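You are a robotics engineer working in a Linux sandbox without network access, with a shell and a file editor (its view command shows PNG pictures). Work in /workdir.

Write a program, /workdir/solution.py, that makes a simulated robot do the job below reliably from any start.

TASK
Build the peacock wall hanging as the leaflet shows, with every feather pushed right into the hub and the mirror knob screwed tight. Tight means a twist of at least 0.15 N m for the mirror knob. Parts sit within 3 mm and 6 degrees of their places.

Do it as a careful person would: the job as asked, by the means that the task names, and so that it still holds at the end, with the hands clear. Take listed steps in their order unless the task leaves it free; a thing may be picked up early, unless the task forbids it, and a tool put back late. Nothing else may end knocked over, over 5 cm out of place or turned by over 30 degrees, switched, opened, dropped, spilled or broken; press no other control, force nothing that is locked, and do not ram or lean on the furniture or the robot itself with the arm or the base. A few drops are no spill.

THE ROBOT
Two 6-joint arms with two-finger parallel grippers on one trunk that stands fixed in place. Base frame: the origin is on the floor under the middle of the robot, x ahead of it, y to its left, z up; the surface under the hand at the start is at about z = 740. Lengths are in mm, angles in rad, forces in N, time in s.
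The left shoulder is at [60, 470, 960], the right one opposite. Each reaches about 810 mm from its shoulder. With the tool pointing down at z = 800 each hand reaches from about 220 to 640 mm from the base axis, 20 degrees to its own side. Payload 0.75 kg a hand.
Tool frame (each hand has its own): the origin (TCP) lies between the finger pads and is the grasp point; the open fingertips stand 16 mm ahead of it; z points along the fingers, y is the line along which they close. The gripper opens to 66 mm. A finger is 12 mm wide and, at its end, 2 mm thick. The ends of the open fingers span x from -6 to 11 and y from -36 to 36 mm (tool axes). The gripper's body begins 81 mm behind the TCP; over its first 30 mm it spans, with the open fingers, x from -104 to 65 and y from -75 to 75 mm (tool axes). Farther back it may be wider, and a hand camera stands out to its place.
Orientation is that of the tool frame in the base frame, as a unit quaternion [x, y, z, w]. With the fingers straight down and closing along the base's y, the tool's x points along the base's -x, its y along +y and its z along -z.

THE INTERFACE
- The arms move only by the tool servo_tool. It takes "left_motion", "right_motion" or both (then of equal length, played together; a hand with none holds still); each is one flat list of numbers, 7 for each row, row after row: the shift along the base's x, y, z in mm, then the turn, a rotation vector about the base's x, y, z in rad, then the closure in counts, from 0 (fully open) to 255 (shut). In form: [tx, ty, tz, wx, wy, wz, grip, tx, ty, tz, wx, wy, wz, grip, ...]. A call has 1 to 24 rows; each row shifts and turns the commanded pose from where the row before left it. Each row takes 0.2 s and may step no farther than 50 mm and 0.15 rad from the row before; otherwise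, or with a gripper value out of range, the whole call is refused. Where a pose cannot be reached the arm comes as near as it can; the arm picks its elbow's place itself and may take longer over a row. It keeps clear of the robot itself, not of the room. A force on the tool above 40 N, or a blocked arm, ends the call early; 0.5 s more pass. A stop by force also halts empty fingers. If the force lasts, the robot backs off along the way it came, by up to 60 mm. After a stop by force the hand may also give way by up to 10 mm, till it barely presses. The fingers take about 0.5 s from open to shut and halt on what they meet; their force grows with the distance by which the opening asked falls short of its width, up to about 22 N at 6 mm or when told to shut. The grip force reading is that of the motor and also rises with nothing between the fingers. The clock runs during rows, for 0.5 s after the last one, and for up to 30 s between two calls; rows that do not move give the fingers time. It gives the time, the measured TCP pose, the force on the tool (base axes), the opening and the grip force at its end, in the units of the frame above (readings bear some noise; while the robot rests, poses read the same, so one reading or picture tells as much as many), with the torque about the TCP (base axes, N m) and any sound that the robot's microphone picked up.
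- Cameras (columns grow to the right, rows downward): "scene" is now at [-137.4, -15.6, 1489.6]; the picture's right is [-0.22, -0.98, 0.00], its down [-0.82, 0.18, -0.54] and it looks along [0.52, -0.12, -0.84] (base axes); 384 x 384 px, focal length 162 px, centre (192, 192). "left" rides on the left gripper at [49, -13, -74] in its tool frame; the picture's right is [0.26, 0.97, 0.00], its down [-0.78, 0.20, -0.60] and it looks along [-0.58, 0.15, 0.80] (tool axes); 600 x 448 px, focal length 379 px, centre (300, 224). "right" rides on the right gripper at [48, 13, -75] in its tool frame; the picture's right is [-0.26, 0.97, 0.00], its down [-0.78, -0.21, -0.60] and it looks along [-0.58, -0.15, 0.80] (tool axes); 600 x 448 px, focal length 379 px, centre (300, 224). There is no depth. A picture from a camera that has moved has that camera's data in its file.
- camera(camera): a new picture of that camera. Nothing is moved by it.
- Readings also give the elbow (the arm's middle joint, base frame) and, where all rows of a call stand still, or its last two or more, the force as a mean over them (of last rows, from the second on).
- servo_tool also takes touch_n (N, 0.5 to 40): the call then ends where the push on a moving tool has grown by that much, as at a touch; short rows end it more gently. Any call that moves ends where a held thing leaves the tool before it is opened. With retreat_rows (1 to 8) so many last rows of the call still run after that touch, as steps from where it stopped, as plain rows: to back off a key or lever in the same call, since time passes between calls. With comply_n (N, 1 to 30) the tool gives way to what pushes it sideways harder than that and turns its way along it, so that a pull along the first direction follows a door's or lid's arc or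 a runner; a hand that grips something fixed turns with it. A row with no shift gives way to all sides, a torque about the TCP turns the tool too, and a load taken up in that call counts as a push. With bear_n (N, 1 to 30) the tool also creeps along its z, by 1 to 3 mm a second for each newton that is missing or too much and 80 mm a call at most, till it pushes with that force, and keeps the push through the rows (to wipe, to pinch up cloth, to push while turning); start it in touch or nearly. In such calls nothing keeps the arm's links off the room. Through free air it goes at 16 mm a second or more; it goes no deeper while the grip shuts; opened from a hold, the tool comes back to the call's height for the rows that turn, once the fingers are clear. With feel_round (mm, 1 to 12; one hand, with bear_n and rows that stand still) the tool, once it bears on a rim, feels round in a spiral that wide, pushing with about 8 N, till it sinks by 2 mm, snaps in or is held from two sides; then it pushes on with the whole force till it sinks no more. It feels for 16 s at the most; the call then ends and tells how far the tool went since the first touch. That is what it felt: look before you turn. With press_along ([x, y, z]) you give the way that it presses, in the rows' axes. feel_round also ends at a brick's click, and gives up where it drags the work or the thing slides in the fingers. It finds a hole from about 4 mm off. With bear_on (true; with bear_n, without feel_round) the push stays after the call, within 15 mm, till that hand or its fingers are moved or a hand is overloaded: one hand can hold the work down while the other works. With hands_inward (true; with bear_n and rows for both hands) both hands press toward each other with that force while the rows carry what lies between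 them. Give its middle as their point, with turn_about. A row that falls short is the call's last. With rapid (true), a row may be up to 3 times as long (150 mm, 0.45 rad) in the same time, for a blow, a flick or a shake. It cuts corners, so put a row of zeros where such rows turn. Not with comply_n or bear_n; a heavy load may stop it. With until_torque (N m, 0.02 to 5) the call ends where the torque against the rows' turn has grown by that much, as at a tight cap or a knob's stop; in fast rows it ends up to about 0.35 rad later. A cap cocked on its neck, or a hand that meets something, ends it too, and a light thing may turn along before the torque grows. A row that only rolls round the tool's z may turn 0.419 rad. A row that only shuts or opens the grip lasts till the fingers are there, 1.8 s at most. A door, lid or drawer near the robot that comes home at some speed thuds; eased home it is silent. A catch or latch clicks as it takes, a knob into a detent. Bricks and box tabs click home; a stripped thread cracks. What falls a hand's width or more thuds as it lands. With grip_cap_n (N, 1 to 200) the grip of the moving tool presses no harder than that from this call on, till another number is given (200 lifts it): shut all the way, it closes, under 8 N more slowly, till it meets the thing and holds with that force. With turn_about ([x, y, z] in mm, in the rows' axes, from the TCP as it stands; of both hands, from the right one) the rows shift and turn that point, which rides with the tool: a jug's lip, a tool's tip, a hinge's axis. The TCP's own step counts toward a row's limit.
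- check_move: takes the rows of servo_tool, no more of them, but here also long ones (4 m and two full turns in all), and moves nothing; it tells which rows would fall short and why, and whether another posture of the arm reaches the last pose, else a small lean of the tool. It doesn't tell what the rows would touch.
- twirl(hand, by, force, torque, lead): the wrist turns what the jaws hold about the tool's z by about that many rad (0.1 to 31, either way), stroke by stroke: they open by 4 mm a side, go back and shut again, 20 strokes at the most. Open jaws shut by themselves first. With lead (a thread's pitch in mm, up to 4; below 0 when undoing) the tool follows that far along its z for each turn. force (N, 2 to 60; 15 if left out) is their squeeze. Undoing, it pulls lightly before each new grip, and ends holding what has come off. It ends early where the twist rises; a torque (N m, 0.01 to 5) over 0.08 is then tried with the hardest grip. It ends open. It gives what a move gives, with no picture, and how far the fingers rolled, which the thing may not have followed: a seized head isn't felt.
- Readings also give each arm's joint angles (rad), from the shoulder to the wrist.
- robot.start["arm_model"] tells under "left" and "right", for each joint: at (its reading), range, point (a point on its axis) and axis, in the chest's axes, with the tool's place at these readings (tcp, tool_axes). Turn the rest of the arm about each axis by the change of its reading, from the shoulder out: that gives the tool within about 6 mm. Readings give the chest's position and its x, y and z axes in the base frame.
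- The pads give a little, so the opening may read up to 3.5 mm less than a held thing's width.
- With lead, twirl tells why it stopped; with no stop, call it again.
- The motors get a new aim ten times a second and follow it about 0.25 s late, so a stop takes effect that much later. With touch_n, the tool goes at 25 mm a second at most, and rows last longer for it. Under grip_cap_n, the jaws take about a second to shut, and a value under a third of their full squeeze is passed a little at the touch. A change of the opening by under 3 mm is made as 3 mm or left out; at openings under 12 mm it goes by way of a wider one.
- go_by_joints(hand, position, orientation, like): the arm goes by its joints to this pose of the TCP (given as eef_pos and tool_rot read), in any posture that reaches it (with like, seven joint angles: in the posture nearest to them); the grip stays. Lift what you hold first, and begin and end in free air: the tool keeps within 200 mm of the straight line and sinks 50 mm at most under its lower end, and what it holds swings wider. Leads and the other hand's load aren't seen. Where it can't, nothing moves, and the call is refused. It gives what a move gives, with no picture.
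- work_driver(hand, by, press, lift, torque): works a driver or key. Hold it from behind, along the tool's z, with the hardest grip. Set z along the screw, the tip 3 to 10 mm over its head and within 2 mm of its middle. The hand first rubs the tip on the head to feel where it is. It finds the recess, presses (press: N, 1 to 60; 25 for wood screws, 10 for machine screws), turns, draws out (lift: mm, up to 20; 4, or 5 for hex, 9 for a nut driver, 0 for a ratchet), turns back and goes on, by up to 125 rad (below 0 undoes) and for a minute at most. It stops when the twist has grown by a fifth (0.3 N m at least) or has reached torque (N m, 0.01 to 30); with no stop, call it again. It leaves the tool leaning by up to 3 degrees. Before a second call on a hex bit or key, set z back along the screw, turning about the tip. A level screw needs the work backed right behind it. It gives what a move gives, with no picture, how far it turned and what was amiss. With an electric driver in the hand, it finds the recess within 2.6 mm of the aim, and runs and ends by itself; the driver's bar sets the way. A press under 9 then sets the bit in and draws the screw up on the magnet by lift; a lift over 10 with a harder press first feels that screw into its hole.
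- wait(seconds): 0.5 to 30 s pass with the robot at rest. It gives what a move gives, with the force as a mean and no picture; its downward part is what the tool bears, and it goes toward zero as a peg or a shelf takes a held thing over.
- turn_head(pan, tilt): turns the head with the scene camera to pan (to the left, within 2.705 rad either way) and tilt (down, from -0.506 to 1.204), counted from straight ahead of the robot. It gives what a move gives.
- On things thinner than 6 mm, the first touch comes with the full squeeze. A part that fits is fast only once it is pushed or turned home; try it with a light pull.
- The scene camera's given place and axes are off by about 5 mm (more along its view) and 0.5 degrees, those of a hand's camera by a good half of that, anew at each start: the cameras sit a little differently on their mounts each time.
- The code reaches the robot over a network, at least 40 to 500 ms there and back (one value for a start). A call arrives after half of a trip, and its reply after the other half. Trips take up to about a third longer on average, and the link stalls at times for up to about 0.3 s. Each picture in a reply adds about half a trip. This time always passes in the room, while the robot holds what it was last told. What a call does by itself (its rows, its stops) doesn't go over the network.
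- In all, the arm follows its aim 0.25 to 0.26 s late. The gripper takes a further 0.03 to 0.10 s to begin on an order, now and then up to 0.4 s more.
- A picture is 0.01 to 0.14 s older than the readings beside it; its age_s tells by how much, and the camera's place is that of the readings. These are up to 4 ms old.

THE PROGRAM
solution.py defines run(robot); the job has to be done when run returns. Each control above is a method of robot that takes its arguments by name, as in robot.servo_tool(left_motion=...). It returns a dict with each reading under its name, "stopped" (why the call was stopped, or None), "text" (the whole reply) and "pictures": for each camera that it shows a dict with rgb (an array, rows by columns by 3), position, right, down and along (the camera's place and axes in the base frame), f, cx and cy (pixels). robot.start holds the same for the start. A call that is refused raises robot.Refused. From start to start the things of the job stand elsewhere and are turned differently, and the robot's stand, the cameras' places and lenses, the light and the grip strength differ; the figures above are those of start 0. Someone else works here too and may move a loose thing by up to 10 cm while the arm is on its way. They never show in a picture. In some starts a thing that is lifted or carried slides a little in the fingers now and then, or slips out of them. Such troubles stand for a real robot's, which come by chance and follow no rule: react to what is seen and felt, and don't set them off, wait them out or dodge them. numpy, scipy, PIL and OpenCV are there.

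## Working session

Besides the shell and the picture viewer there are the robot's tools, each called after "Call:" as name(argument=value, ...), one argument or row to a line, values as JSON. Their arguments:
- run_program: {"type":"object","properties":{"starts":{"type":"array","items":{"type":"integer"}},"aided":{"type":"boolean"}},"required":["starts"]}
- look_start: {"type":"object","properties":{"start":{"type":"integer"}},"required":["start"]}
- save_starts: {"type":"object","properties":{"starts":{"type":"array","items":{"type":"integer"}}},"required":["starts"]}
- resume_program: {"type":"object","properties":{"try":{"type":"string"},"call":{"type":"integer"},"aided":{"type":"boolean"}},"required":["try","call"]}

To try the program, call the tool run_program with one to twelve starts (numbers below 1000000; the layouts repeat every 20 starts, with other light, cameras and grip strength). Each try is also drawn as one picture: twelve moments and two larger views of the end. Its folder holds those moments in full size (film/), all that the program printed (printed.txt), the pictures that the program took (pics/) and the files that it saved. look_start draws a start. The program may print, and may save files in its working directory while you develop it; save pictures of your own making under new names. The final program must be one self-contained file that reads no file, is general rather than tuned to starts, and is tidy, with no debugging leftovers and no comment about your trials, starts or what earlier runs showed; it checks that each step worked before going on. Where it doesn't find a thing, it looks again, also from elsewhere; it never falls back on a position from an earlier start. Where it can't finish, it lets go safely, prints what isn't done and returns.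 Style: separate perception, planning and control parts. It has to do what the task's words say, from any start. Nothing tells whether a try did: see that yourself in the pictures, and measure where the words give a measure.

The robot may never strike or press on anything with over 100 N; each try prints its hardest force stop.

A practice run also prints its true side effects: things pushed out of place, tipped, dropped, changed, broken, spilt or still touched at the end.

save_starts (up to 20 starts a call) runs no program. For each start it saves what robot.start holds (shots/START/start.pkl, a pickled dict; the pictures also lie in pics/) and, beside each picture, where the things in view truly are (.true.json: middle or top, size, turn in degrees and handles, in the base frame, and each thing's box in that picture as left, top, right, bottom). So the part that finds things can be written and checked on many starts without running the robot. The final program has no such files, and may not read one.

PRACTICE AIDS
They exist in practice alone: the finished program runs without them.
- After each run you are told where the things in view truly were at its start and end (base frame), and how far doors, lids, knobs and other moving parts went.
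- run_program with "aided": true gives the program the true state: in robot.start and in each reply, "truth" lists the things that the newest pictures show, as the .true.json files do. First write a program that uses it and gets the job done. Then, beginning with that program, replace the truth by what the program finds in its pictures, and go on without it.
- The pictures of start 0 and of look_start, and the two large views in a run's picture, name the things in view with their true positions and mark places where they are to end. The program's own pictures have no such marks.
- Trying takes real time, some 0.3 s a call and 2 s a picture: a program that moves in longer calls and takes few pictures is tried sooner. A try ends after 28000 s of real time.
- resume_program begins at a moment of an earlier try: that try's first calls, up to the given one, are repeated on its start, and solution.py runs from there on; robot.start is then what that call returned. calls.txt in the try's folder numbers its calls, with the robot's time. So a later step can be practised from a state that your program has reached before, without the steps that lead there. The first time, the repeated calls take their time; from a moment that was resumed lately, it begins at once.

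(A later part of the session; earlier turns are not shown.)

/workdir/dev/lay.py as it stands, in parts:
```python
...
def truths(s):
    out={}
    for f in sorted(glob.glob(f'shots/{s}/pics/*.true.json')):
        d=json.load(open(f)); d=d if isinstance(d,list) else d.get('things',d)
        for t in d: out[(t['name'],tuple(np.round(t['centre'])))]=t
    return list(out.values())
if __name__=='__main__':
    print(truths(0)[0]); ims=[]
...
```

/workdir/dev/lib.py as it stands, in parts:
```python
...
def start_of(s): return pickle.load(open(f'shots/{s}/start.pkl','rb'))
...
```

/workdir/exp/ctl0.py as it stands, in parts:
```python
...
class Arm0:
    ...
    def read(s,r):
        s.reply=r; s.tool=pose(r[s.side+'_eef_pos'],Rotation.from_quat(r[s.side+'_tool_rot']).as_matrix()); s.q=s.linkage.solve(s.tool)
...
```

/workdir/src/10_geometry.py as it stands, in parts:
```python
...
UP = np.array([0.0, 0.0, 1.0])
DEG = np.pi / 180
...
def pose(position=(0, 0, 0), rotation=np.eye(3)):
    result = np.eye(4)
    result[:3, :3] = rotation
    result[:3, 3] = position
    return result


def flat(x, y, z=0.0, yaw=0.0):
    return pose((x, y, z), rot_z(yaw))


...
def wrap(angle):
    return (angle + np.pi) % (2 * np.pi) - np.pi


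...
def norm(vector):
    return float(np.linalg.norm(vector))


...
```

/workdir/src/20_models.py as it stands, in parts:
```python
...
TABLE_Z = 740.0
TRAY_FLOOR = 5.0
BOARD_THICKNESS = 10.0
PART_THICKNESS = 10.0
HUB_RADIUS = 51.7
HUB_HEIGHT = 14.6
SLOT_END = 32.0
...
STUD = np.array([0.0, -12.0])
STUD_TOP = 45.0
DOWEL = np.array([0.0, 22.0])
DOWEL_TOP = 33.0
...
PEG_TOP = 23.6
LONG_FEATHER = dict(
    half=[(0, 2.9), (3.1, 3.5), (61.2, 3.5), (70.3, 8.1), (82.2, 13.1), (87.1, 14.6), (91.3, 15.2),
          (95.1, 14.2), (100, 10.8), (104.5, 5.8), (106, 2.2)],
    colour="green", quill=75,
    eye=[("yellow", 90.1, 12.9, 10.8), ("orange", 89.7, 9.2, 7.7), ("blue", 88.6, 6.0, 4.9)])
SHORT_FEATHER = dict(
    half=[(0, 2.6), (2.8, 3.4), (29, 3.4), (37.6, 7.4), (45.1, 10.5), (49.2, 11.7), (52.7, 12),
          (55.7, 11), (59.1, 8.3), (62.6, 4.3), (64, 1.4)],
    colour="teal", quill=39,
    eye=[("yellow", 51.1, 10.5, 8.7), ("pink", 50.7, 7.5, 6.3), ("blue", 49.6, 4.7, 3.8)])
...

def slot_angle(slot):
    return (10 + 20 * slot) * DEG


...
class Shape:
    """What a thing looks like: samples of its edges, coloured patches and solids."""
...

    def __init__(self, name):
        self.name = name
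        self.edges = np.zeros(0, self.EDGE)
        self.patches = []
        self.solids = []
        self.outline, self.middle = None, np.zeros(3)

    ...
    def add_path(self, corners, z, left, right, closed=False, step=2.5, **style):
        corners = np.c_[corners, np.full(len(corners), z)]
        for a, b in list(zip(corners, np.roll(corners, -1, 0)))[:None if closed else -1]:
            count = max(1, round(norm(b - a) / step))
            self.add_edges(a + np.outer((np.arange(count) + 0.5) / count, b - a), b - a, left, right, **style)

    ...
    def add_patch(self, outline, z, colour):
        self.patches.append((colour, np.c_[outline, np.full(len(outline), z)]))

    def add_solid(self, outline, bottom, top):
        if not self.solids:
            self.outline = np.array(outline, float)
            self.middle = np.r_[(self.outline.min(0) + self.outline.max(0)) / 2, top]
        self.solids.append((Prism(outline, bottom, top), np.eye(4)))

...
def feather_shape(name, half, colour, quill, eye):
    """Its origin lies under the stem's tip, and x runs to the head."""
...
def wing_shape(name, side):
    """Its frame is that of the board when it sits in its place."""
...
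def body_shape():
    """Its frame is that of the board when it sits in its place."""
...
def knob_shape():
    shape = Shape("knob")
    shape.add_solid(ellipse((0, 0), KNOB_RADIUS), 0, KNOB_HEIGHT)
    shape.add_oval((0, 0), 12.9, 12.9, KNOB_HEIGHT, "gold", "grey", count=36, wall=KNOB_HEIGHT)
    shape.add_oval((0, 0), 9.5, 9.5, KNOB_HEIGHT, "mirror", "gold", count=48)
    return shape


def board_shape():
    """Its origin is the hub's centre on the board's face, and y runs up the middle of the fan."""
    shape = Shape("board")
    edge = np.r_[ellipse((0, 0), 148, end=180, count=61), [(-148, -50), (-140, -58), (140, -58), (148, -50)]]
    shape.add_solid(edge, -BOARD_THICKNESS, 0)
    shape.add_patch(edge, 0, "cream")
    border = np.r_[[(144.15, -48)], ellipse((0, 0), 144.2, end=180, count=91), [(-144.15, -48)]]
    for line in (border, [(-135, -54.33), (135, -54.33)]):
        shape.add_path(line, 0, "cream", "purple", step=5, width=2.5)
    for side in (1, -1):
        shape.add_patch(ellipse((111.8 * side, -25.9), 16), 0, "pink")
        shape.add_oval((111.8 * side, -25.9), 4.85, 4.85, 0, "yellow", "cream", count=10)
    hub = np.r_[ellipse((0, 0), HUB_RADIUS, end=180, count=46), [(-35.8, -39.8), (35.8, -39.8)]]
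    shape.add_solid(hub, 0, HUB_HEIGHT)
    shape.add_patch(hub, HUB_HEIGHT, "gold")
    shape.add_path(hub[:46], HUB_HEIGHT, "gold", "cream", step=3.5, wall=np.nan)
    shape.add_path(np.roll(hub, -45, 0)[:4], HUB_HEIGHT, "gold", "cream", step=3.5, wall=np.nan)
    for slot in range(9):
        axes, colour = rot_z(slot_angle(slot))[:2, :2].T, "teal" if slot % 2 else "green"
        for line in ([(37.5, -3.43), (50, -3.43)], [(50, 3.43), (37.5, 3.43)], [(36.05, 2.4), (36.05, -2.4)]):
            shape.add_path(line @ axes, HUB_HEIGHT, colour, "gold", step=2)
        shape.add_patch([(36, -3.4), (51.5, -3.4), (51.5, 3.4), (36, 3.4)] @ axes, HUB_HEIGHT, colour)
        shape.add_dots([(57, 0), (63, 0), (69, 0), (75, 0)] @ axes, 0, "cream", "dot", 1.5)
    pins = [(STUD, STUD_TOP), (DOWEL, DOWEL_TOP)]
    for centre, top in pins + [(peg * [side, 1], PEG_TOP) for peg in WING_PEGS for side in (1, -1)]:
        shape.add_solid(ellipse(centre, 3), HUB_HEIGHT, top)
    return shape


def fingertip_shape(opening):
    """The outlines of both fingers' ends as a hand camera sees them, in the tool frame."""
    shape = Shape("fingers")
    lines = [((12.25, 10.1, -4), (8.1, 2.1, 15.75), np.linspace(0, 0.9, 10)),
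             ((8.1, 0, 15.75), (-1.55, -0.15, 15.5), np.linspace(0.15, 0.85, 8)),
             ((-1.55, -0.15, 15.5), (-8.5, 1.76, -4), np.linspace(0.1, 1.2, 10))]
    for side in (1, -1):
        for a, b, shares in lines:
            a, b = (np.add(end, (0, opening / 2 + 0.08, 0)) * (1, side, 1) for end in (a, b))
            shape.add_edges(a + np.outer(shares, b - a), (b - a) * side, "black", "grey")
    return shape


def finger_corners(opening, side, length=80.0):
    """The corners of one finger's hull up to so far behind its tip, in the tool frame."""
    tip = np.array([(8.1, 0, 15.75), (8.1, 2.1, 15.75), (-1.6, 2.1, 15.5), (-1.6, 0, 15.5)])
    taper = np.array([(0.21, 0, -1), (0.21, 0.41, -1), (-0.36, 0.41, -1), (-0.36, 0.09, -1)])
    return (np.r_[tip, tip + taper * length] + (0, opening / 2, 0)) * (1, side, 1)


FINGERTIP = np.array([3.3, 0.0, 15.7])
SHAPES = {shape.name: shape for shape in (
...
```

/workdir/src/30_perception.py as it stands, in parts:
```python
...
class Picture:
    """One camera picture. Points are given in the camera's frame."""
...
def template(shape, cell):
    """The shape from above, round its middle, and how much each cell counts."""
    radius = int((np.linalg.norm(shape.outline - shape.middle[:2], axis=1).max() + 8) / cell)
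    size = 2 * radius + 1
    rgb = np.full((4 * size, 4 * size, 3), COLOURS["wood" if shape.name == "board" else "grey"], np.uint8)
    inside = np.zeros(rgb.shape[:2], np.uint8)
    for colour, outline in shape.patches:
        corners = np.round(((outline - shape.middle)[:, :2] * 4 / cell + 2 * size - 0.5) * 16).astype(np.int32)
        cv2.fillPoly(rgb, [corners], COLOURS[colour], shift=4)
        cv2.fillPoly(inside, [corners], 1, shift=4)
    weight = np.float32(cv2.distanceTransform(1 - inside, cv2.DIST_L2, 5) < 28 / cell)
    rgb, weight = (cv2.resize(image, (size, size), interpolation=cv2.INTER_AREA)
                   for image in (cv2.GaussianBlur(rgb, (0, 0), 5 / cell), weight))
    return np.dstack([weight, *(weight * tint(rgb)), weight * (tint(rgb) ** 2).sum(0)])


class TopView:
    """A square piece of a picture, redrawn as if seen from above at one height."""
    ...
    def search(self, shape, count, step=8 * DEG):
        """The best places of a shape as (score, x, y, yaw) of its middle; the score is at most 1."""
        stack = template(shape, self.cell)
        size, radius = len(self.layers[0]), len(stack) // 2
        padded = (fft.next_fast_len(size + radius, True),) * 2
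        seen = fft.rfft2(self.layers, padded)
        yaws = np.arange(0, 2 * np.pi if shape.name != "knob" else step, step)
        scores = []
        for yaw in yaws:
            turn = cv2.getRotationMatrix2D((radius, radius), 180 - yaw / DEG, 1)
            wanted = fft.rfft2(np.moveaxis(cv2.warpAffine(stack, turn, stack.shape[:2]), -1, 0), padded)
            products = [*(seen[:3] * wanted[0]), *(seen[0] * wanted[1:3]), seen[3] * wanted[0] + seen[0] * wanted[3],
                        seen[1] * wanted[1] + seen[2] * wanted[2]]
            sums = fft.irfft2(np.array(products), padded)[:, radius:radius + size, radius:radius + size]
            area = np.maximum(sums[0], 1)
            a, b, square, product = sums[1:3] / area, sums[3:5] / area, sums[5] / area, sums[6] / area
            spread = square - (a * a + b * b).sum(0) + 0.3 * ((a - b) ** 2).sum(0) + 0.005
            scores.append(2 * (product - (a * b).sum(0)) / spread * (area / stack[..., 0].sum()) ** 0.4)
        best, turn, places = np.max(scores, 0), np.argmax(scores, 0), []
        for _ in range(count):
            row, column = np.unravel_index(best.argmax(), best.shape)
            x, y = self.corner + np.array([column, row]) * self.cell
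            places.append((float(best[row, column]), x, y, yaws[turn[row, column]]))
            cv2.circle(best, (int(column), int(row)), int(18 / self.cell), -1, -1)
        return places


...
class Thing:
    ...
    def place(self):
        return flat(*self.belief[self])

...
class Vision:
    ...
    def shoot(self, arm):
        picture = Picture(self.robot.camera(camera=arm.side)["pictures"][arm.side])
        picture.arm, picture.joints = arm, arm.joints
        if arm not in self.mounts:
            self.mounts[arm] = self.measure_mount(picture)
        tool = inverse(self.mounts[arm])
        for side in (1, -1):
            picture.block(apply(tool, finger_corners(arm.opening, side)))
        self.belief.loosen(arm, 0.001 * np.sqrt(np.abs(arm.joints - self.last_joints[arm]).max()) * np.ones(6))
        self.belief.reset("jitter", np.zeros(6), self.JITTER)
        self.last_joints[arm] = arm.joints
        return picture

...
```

View /workdir/v/m.png

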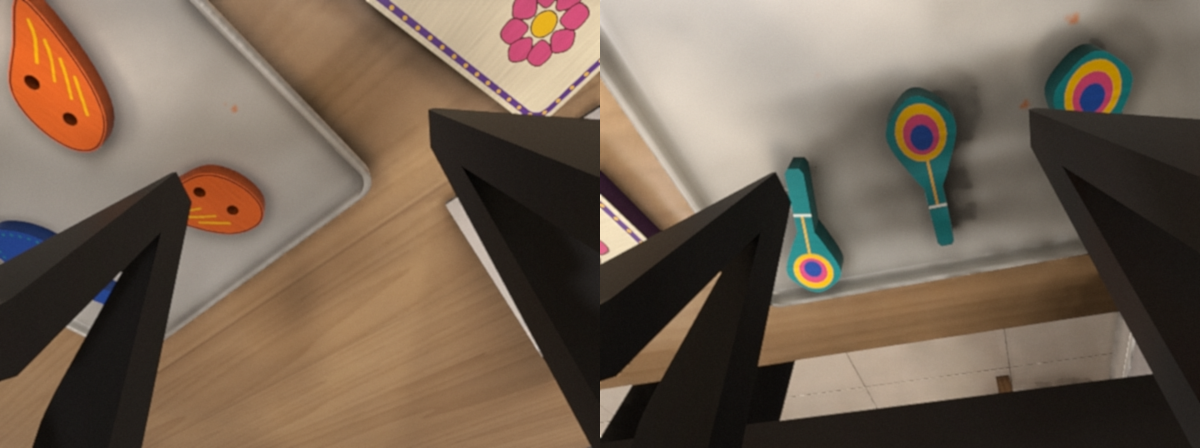

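```bash
cd /workdir && python3 - <<'E'
s=open('src/20_models.py').read()
s=s.replace("STUD_TOP = 45.0","STUD_TOP = 43.0")
s=s.replace("TRAY_FLOOR = 5.0\n","STAND_FRONT = 178.0\nSTAND_TOP = 825.0\nTRAY_FLOOR = 5.0\nTRAY_HEIGHT = 12.0\n")
s=s.replace('''def slot_angle(slot):
    return (10 + 20 * slot) * DEG
''','''def rectangle(a, b):
    return np.array([(a, -b), (a, b), (-a, b), (-a, -b)], float)


def slot_angle(slot):
    return (10 + 20 * slot) * DEG
''')
s=s.replace('''    def __init__(self, name):
        self.name = name
''','''    def __init__(self, name, ground="grey", surround=7.0):
        self.name, self.ground, self.surround = name, ground, surround
''')
s=s.replace('Shape("board")','Shape("board", "wood")')
s=s.replace('''def fingertip_shape(''','''def tray_shape():
    shape, outer, inner = Shape("tray", "wood", 25.0), rectangle(155, 125), rectangle(150, 120)
    shape.add_solid(outer, 0, TRAY_FLOOR)
    shape.add_solid(np.r_[outer, outer[:1], inner[:1], inner[::-1]], TRAY_FLOOR, TRAY_HEIGHT)
    shape.add_patch(outer, TRAY_FLOOR, "grey")
    shape.add_path(outer, TRAY_HEIGHT, "grey", "wood", closed=True, step=5, wall=TRAY_HEIGHT)
    return shape


def fingertip_shape(''')
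i=s.index('FINGERTIP = np.array')
s=s[:i]+'''@cache
def hand_points(opening):
    """Points all over the fingers, the gripper's body and its camera, in the tool frame."""
    points = [(x, y, z) for x in np.linspace(-104, 75, 6) for y in np.linspace(-75, 75, 5) for z in (-81, -150)]
    for side in (1, -1):
        for length in (0, 3, 6, 9, 14, 20, 30, 45, 62, 80):
            corners = finger_corners(opening, side, length)[4:]
            points += [*corners, *(corners + np.roll(corners, 1, 0)) / 2]
    return np.array(points)


FINGERTIP = np.array([3.3, 0.0, 15.7])
SHAPES = {shape.name: shape for shape in (
    board_shape(), tray_shape(), feather_shape("short feather", **SHORT_FEATHER),
    feather_shape("long feather", **LONG_FEATHER), wing_shape("right wing", 1), wing_shape("left wing", -1),
    body_shape(), knob_shape())}


class Seat:
    """Where a part belongs, in the board's frame. A part without pins slides in along its -x."""

    def __init__(self, name, place, pin_tops=()):
        self.shape, self.place, self.pin_tops = SHAPES[name], place, pin_tops
        self.entry = UP if pin_tops else np.array([1.0, 0, 0])
        self.travel = pin_tops[0] - place[2, 3] if pin_tops else HUB_RADIUS - SLOT_END

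    def before(self, distance):
        """The place that lies this far back on the way in."""
        return self.place @ pose(self.entry * distance)


def feather_seats(name, slots):
    return [Seat(name, flat(0, 0, 0, slot_angle(slot)) @ flat(SLOT_END, 0)) for slot in slots]


LEAFLET_STEPS = {
    "the short feathers": feather_seats("short feather", (1, 3, 5, 7)),
    "the long feathers": feather_seats("long feather", (0, 2, 4, 6, 8)),
    "the wings": [Seat(name, flat(0, 0, HUB_HEIGHT), [PEG_TOP]) for name in ("right wing", "left wing")],
    "the body": [Seat("body", flat(0, 0, HUB_HEIGHT + PART_THICKNESS), [STUD_TOP, DOWEL_TOP])],
    "the mirror knob": [Seat("knob", flat(*STUD, HUB_HEIGHT + 2 * PART_THICKNESS), [STUD_TOP])]}


'''
open('src/20_models.py','w').write(s)
s=open('src/30_perception.py').read()
s=s.replace(".max() + 8) / cell)",".max() + shape.surround + 1) / cell)").replace('COLOURS["wood" if shape.name == "board" else "grey"]','COLOURS[shape.ground]').replace("< 28 / cell","< 4 * shape.surround / cell")
open('src/30_perception.py','w').write(s)
E
cat > dev/t_scene.py <<'E'
exec(open('dev/lay.py').read().split("if __name__")[0])
ims=[]
for s in range(20):
    S=start_of(s); p=Picture(S['pictures']['scene']); t0=time.time()
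    p.blocked[cv2.dilate(np.uint8(p.rgb.max(2)<.45*np.median(p.rgb.max(2))),np.ones((3,3)))>0]=1
    view=TopView(p,p.read_pose,(480,0,750),680,5.0); tr=truths(s)
    B=view.search(SHAPES['board'],1,5*DEG)[0]; b=[t for t in tr if 'board' in t['name']][0]
    out='%2d board %.2f %3.0f %3.0f %3.0f |'%(s,B[0],B[1]-b['centre'][0],B[2]-b['centre'][1],wrap(B[3]-b['yaw']*DEG)/DEG)
    for sc,x,y,yaw in view.search(SHAPES['tray'],3,4*DEG):
        t=min((t for t in tr if 'tray' in t['name']),key=lambda t:norm(np.subtract(t['centre'][:2],(x,y))))
        out+=' %.2f %4.0f %4.0f %3.0f |'%(sc,x-t['centre'][0],y-t['centre'][1],wrap(2*(yaw-t['yaw']*DEG-np.pi/2))/2/DEG)
    print(out,'%.1f'%(time.time()-t0))
E
sed -i 's/cv2.circle(best, (int(column), int(row)), int(18 \/ self.cell), -1, -1)/cv2.circle(best, (int(column), int(row)), int(max(18, 0.4 * np.ptp(shape.outline, axis=0).min()) \/ self.cell), -1, -1)/' src/30_perception.py; python3 dev/t_scene.py
```

```text
 0 board 0.74   2   1   1 | 0.65    7   -1   1 | 0.46    5    0   0 | 0.41 -298 -311   1 | 0.7
 1 board 0.73  13   5   2 | 0.64    4   11   2 | 0.44    7    2   0 | 0.44  642 -193 -68 | 0.6
 2 board 0.69   8   9   0 | 0.68    6    7   1 | 0.45    3    4  -1 | 0.43  611  122  13 | 0.6
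 3 board 0.70  14   8   0 | 0.66    6   10   0 | 0.41  566  240 -68 | 0.41    5    5   0 | 0.6
 4 board 0.73  12   2   0 | 0.66    4    4  -1 | 0.40  631 -197   5 | 0.39  574  229 -65 | 0.6
 5 board 0.72   5  -2   0 | 0.68    3   -6  -1 | 0.48    1   -4   0 | 0.45 -364  186   4 | 0.6
 6 board 0.70   3   1  -1 | 0.68   -4    0   0 | 0.53 -395  287 -90 | 0.51   -5   -3  -2 | 0.6
 7 board 0.73   3  -1   2 | 0.66  -11    0   2 | 0.48 -371 -290  86 | 0.44   -7  -49   3 | 0.7
 8 board 0.72   8  -1   0 | 0.66    7    3   1 | 0.57 -348 -267 -83 | 0.48   -4   -4  -1 | 0.6
 9 board 0.72   3  -4   2 | 0.69   -1   -5   0 | 0.42 -326 -270   8 | 0.42 -312  267   0 | 0.6
10 board 0.74  -6   9  -2 | 0.70   -5    9   1 | 0.47   -9   17  -1 | 0.43 -325 -251  85 | 0.6
11 board 0.73   8   1   0 | 0.61    1    2  -2 | 0.53 -355  285  88 | 0.53 -354 -273 -82 | 0.6
12 board 0.71   0   1  -1 | 0.63   -5    3   0 | 0.49  -13    5   1 | 0.47 -403  285 -83 | 0.6
13 board 0.69   1  -3   1 | 0.60    6    4   0 | 0.44  467  248  78 | 0.39  657  -67  66 | 0.6
14 board 0.73   6   2  -2 | 0.64   -2    8   2 | 0.39  518  338 -54 | 0.39  623  178 -42 | 0.6
15 board 0.71 -11  -7   0 | 0.72  -17  -12   1 | 0.52 -408  255  86 | 0.46  -18  -10  -2 | 0.6
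16 board 0.74  11  -6  -0 | 0.66    5  -12   0 | 0.49 -370 -292  80 | 0.46    5  -11   1 | 0.6
17 board 0.75   4  -8  -2 | 0.66    1   -9   2 | 0.49 -359  248  88 | 0.47 -339 -294 -74 | 0.6
18 board 0.73   3   3  -1 | 0.65   -2   10   1 | 0.48  541 -227  89 | 0.48   -4   -2   1 | 0.6
19 board 0.73 -11   1   1 | 0.66  -13   -3   1 | 0.46  -15    4   1 | 0.40  392   52 -75 | 0.6
```

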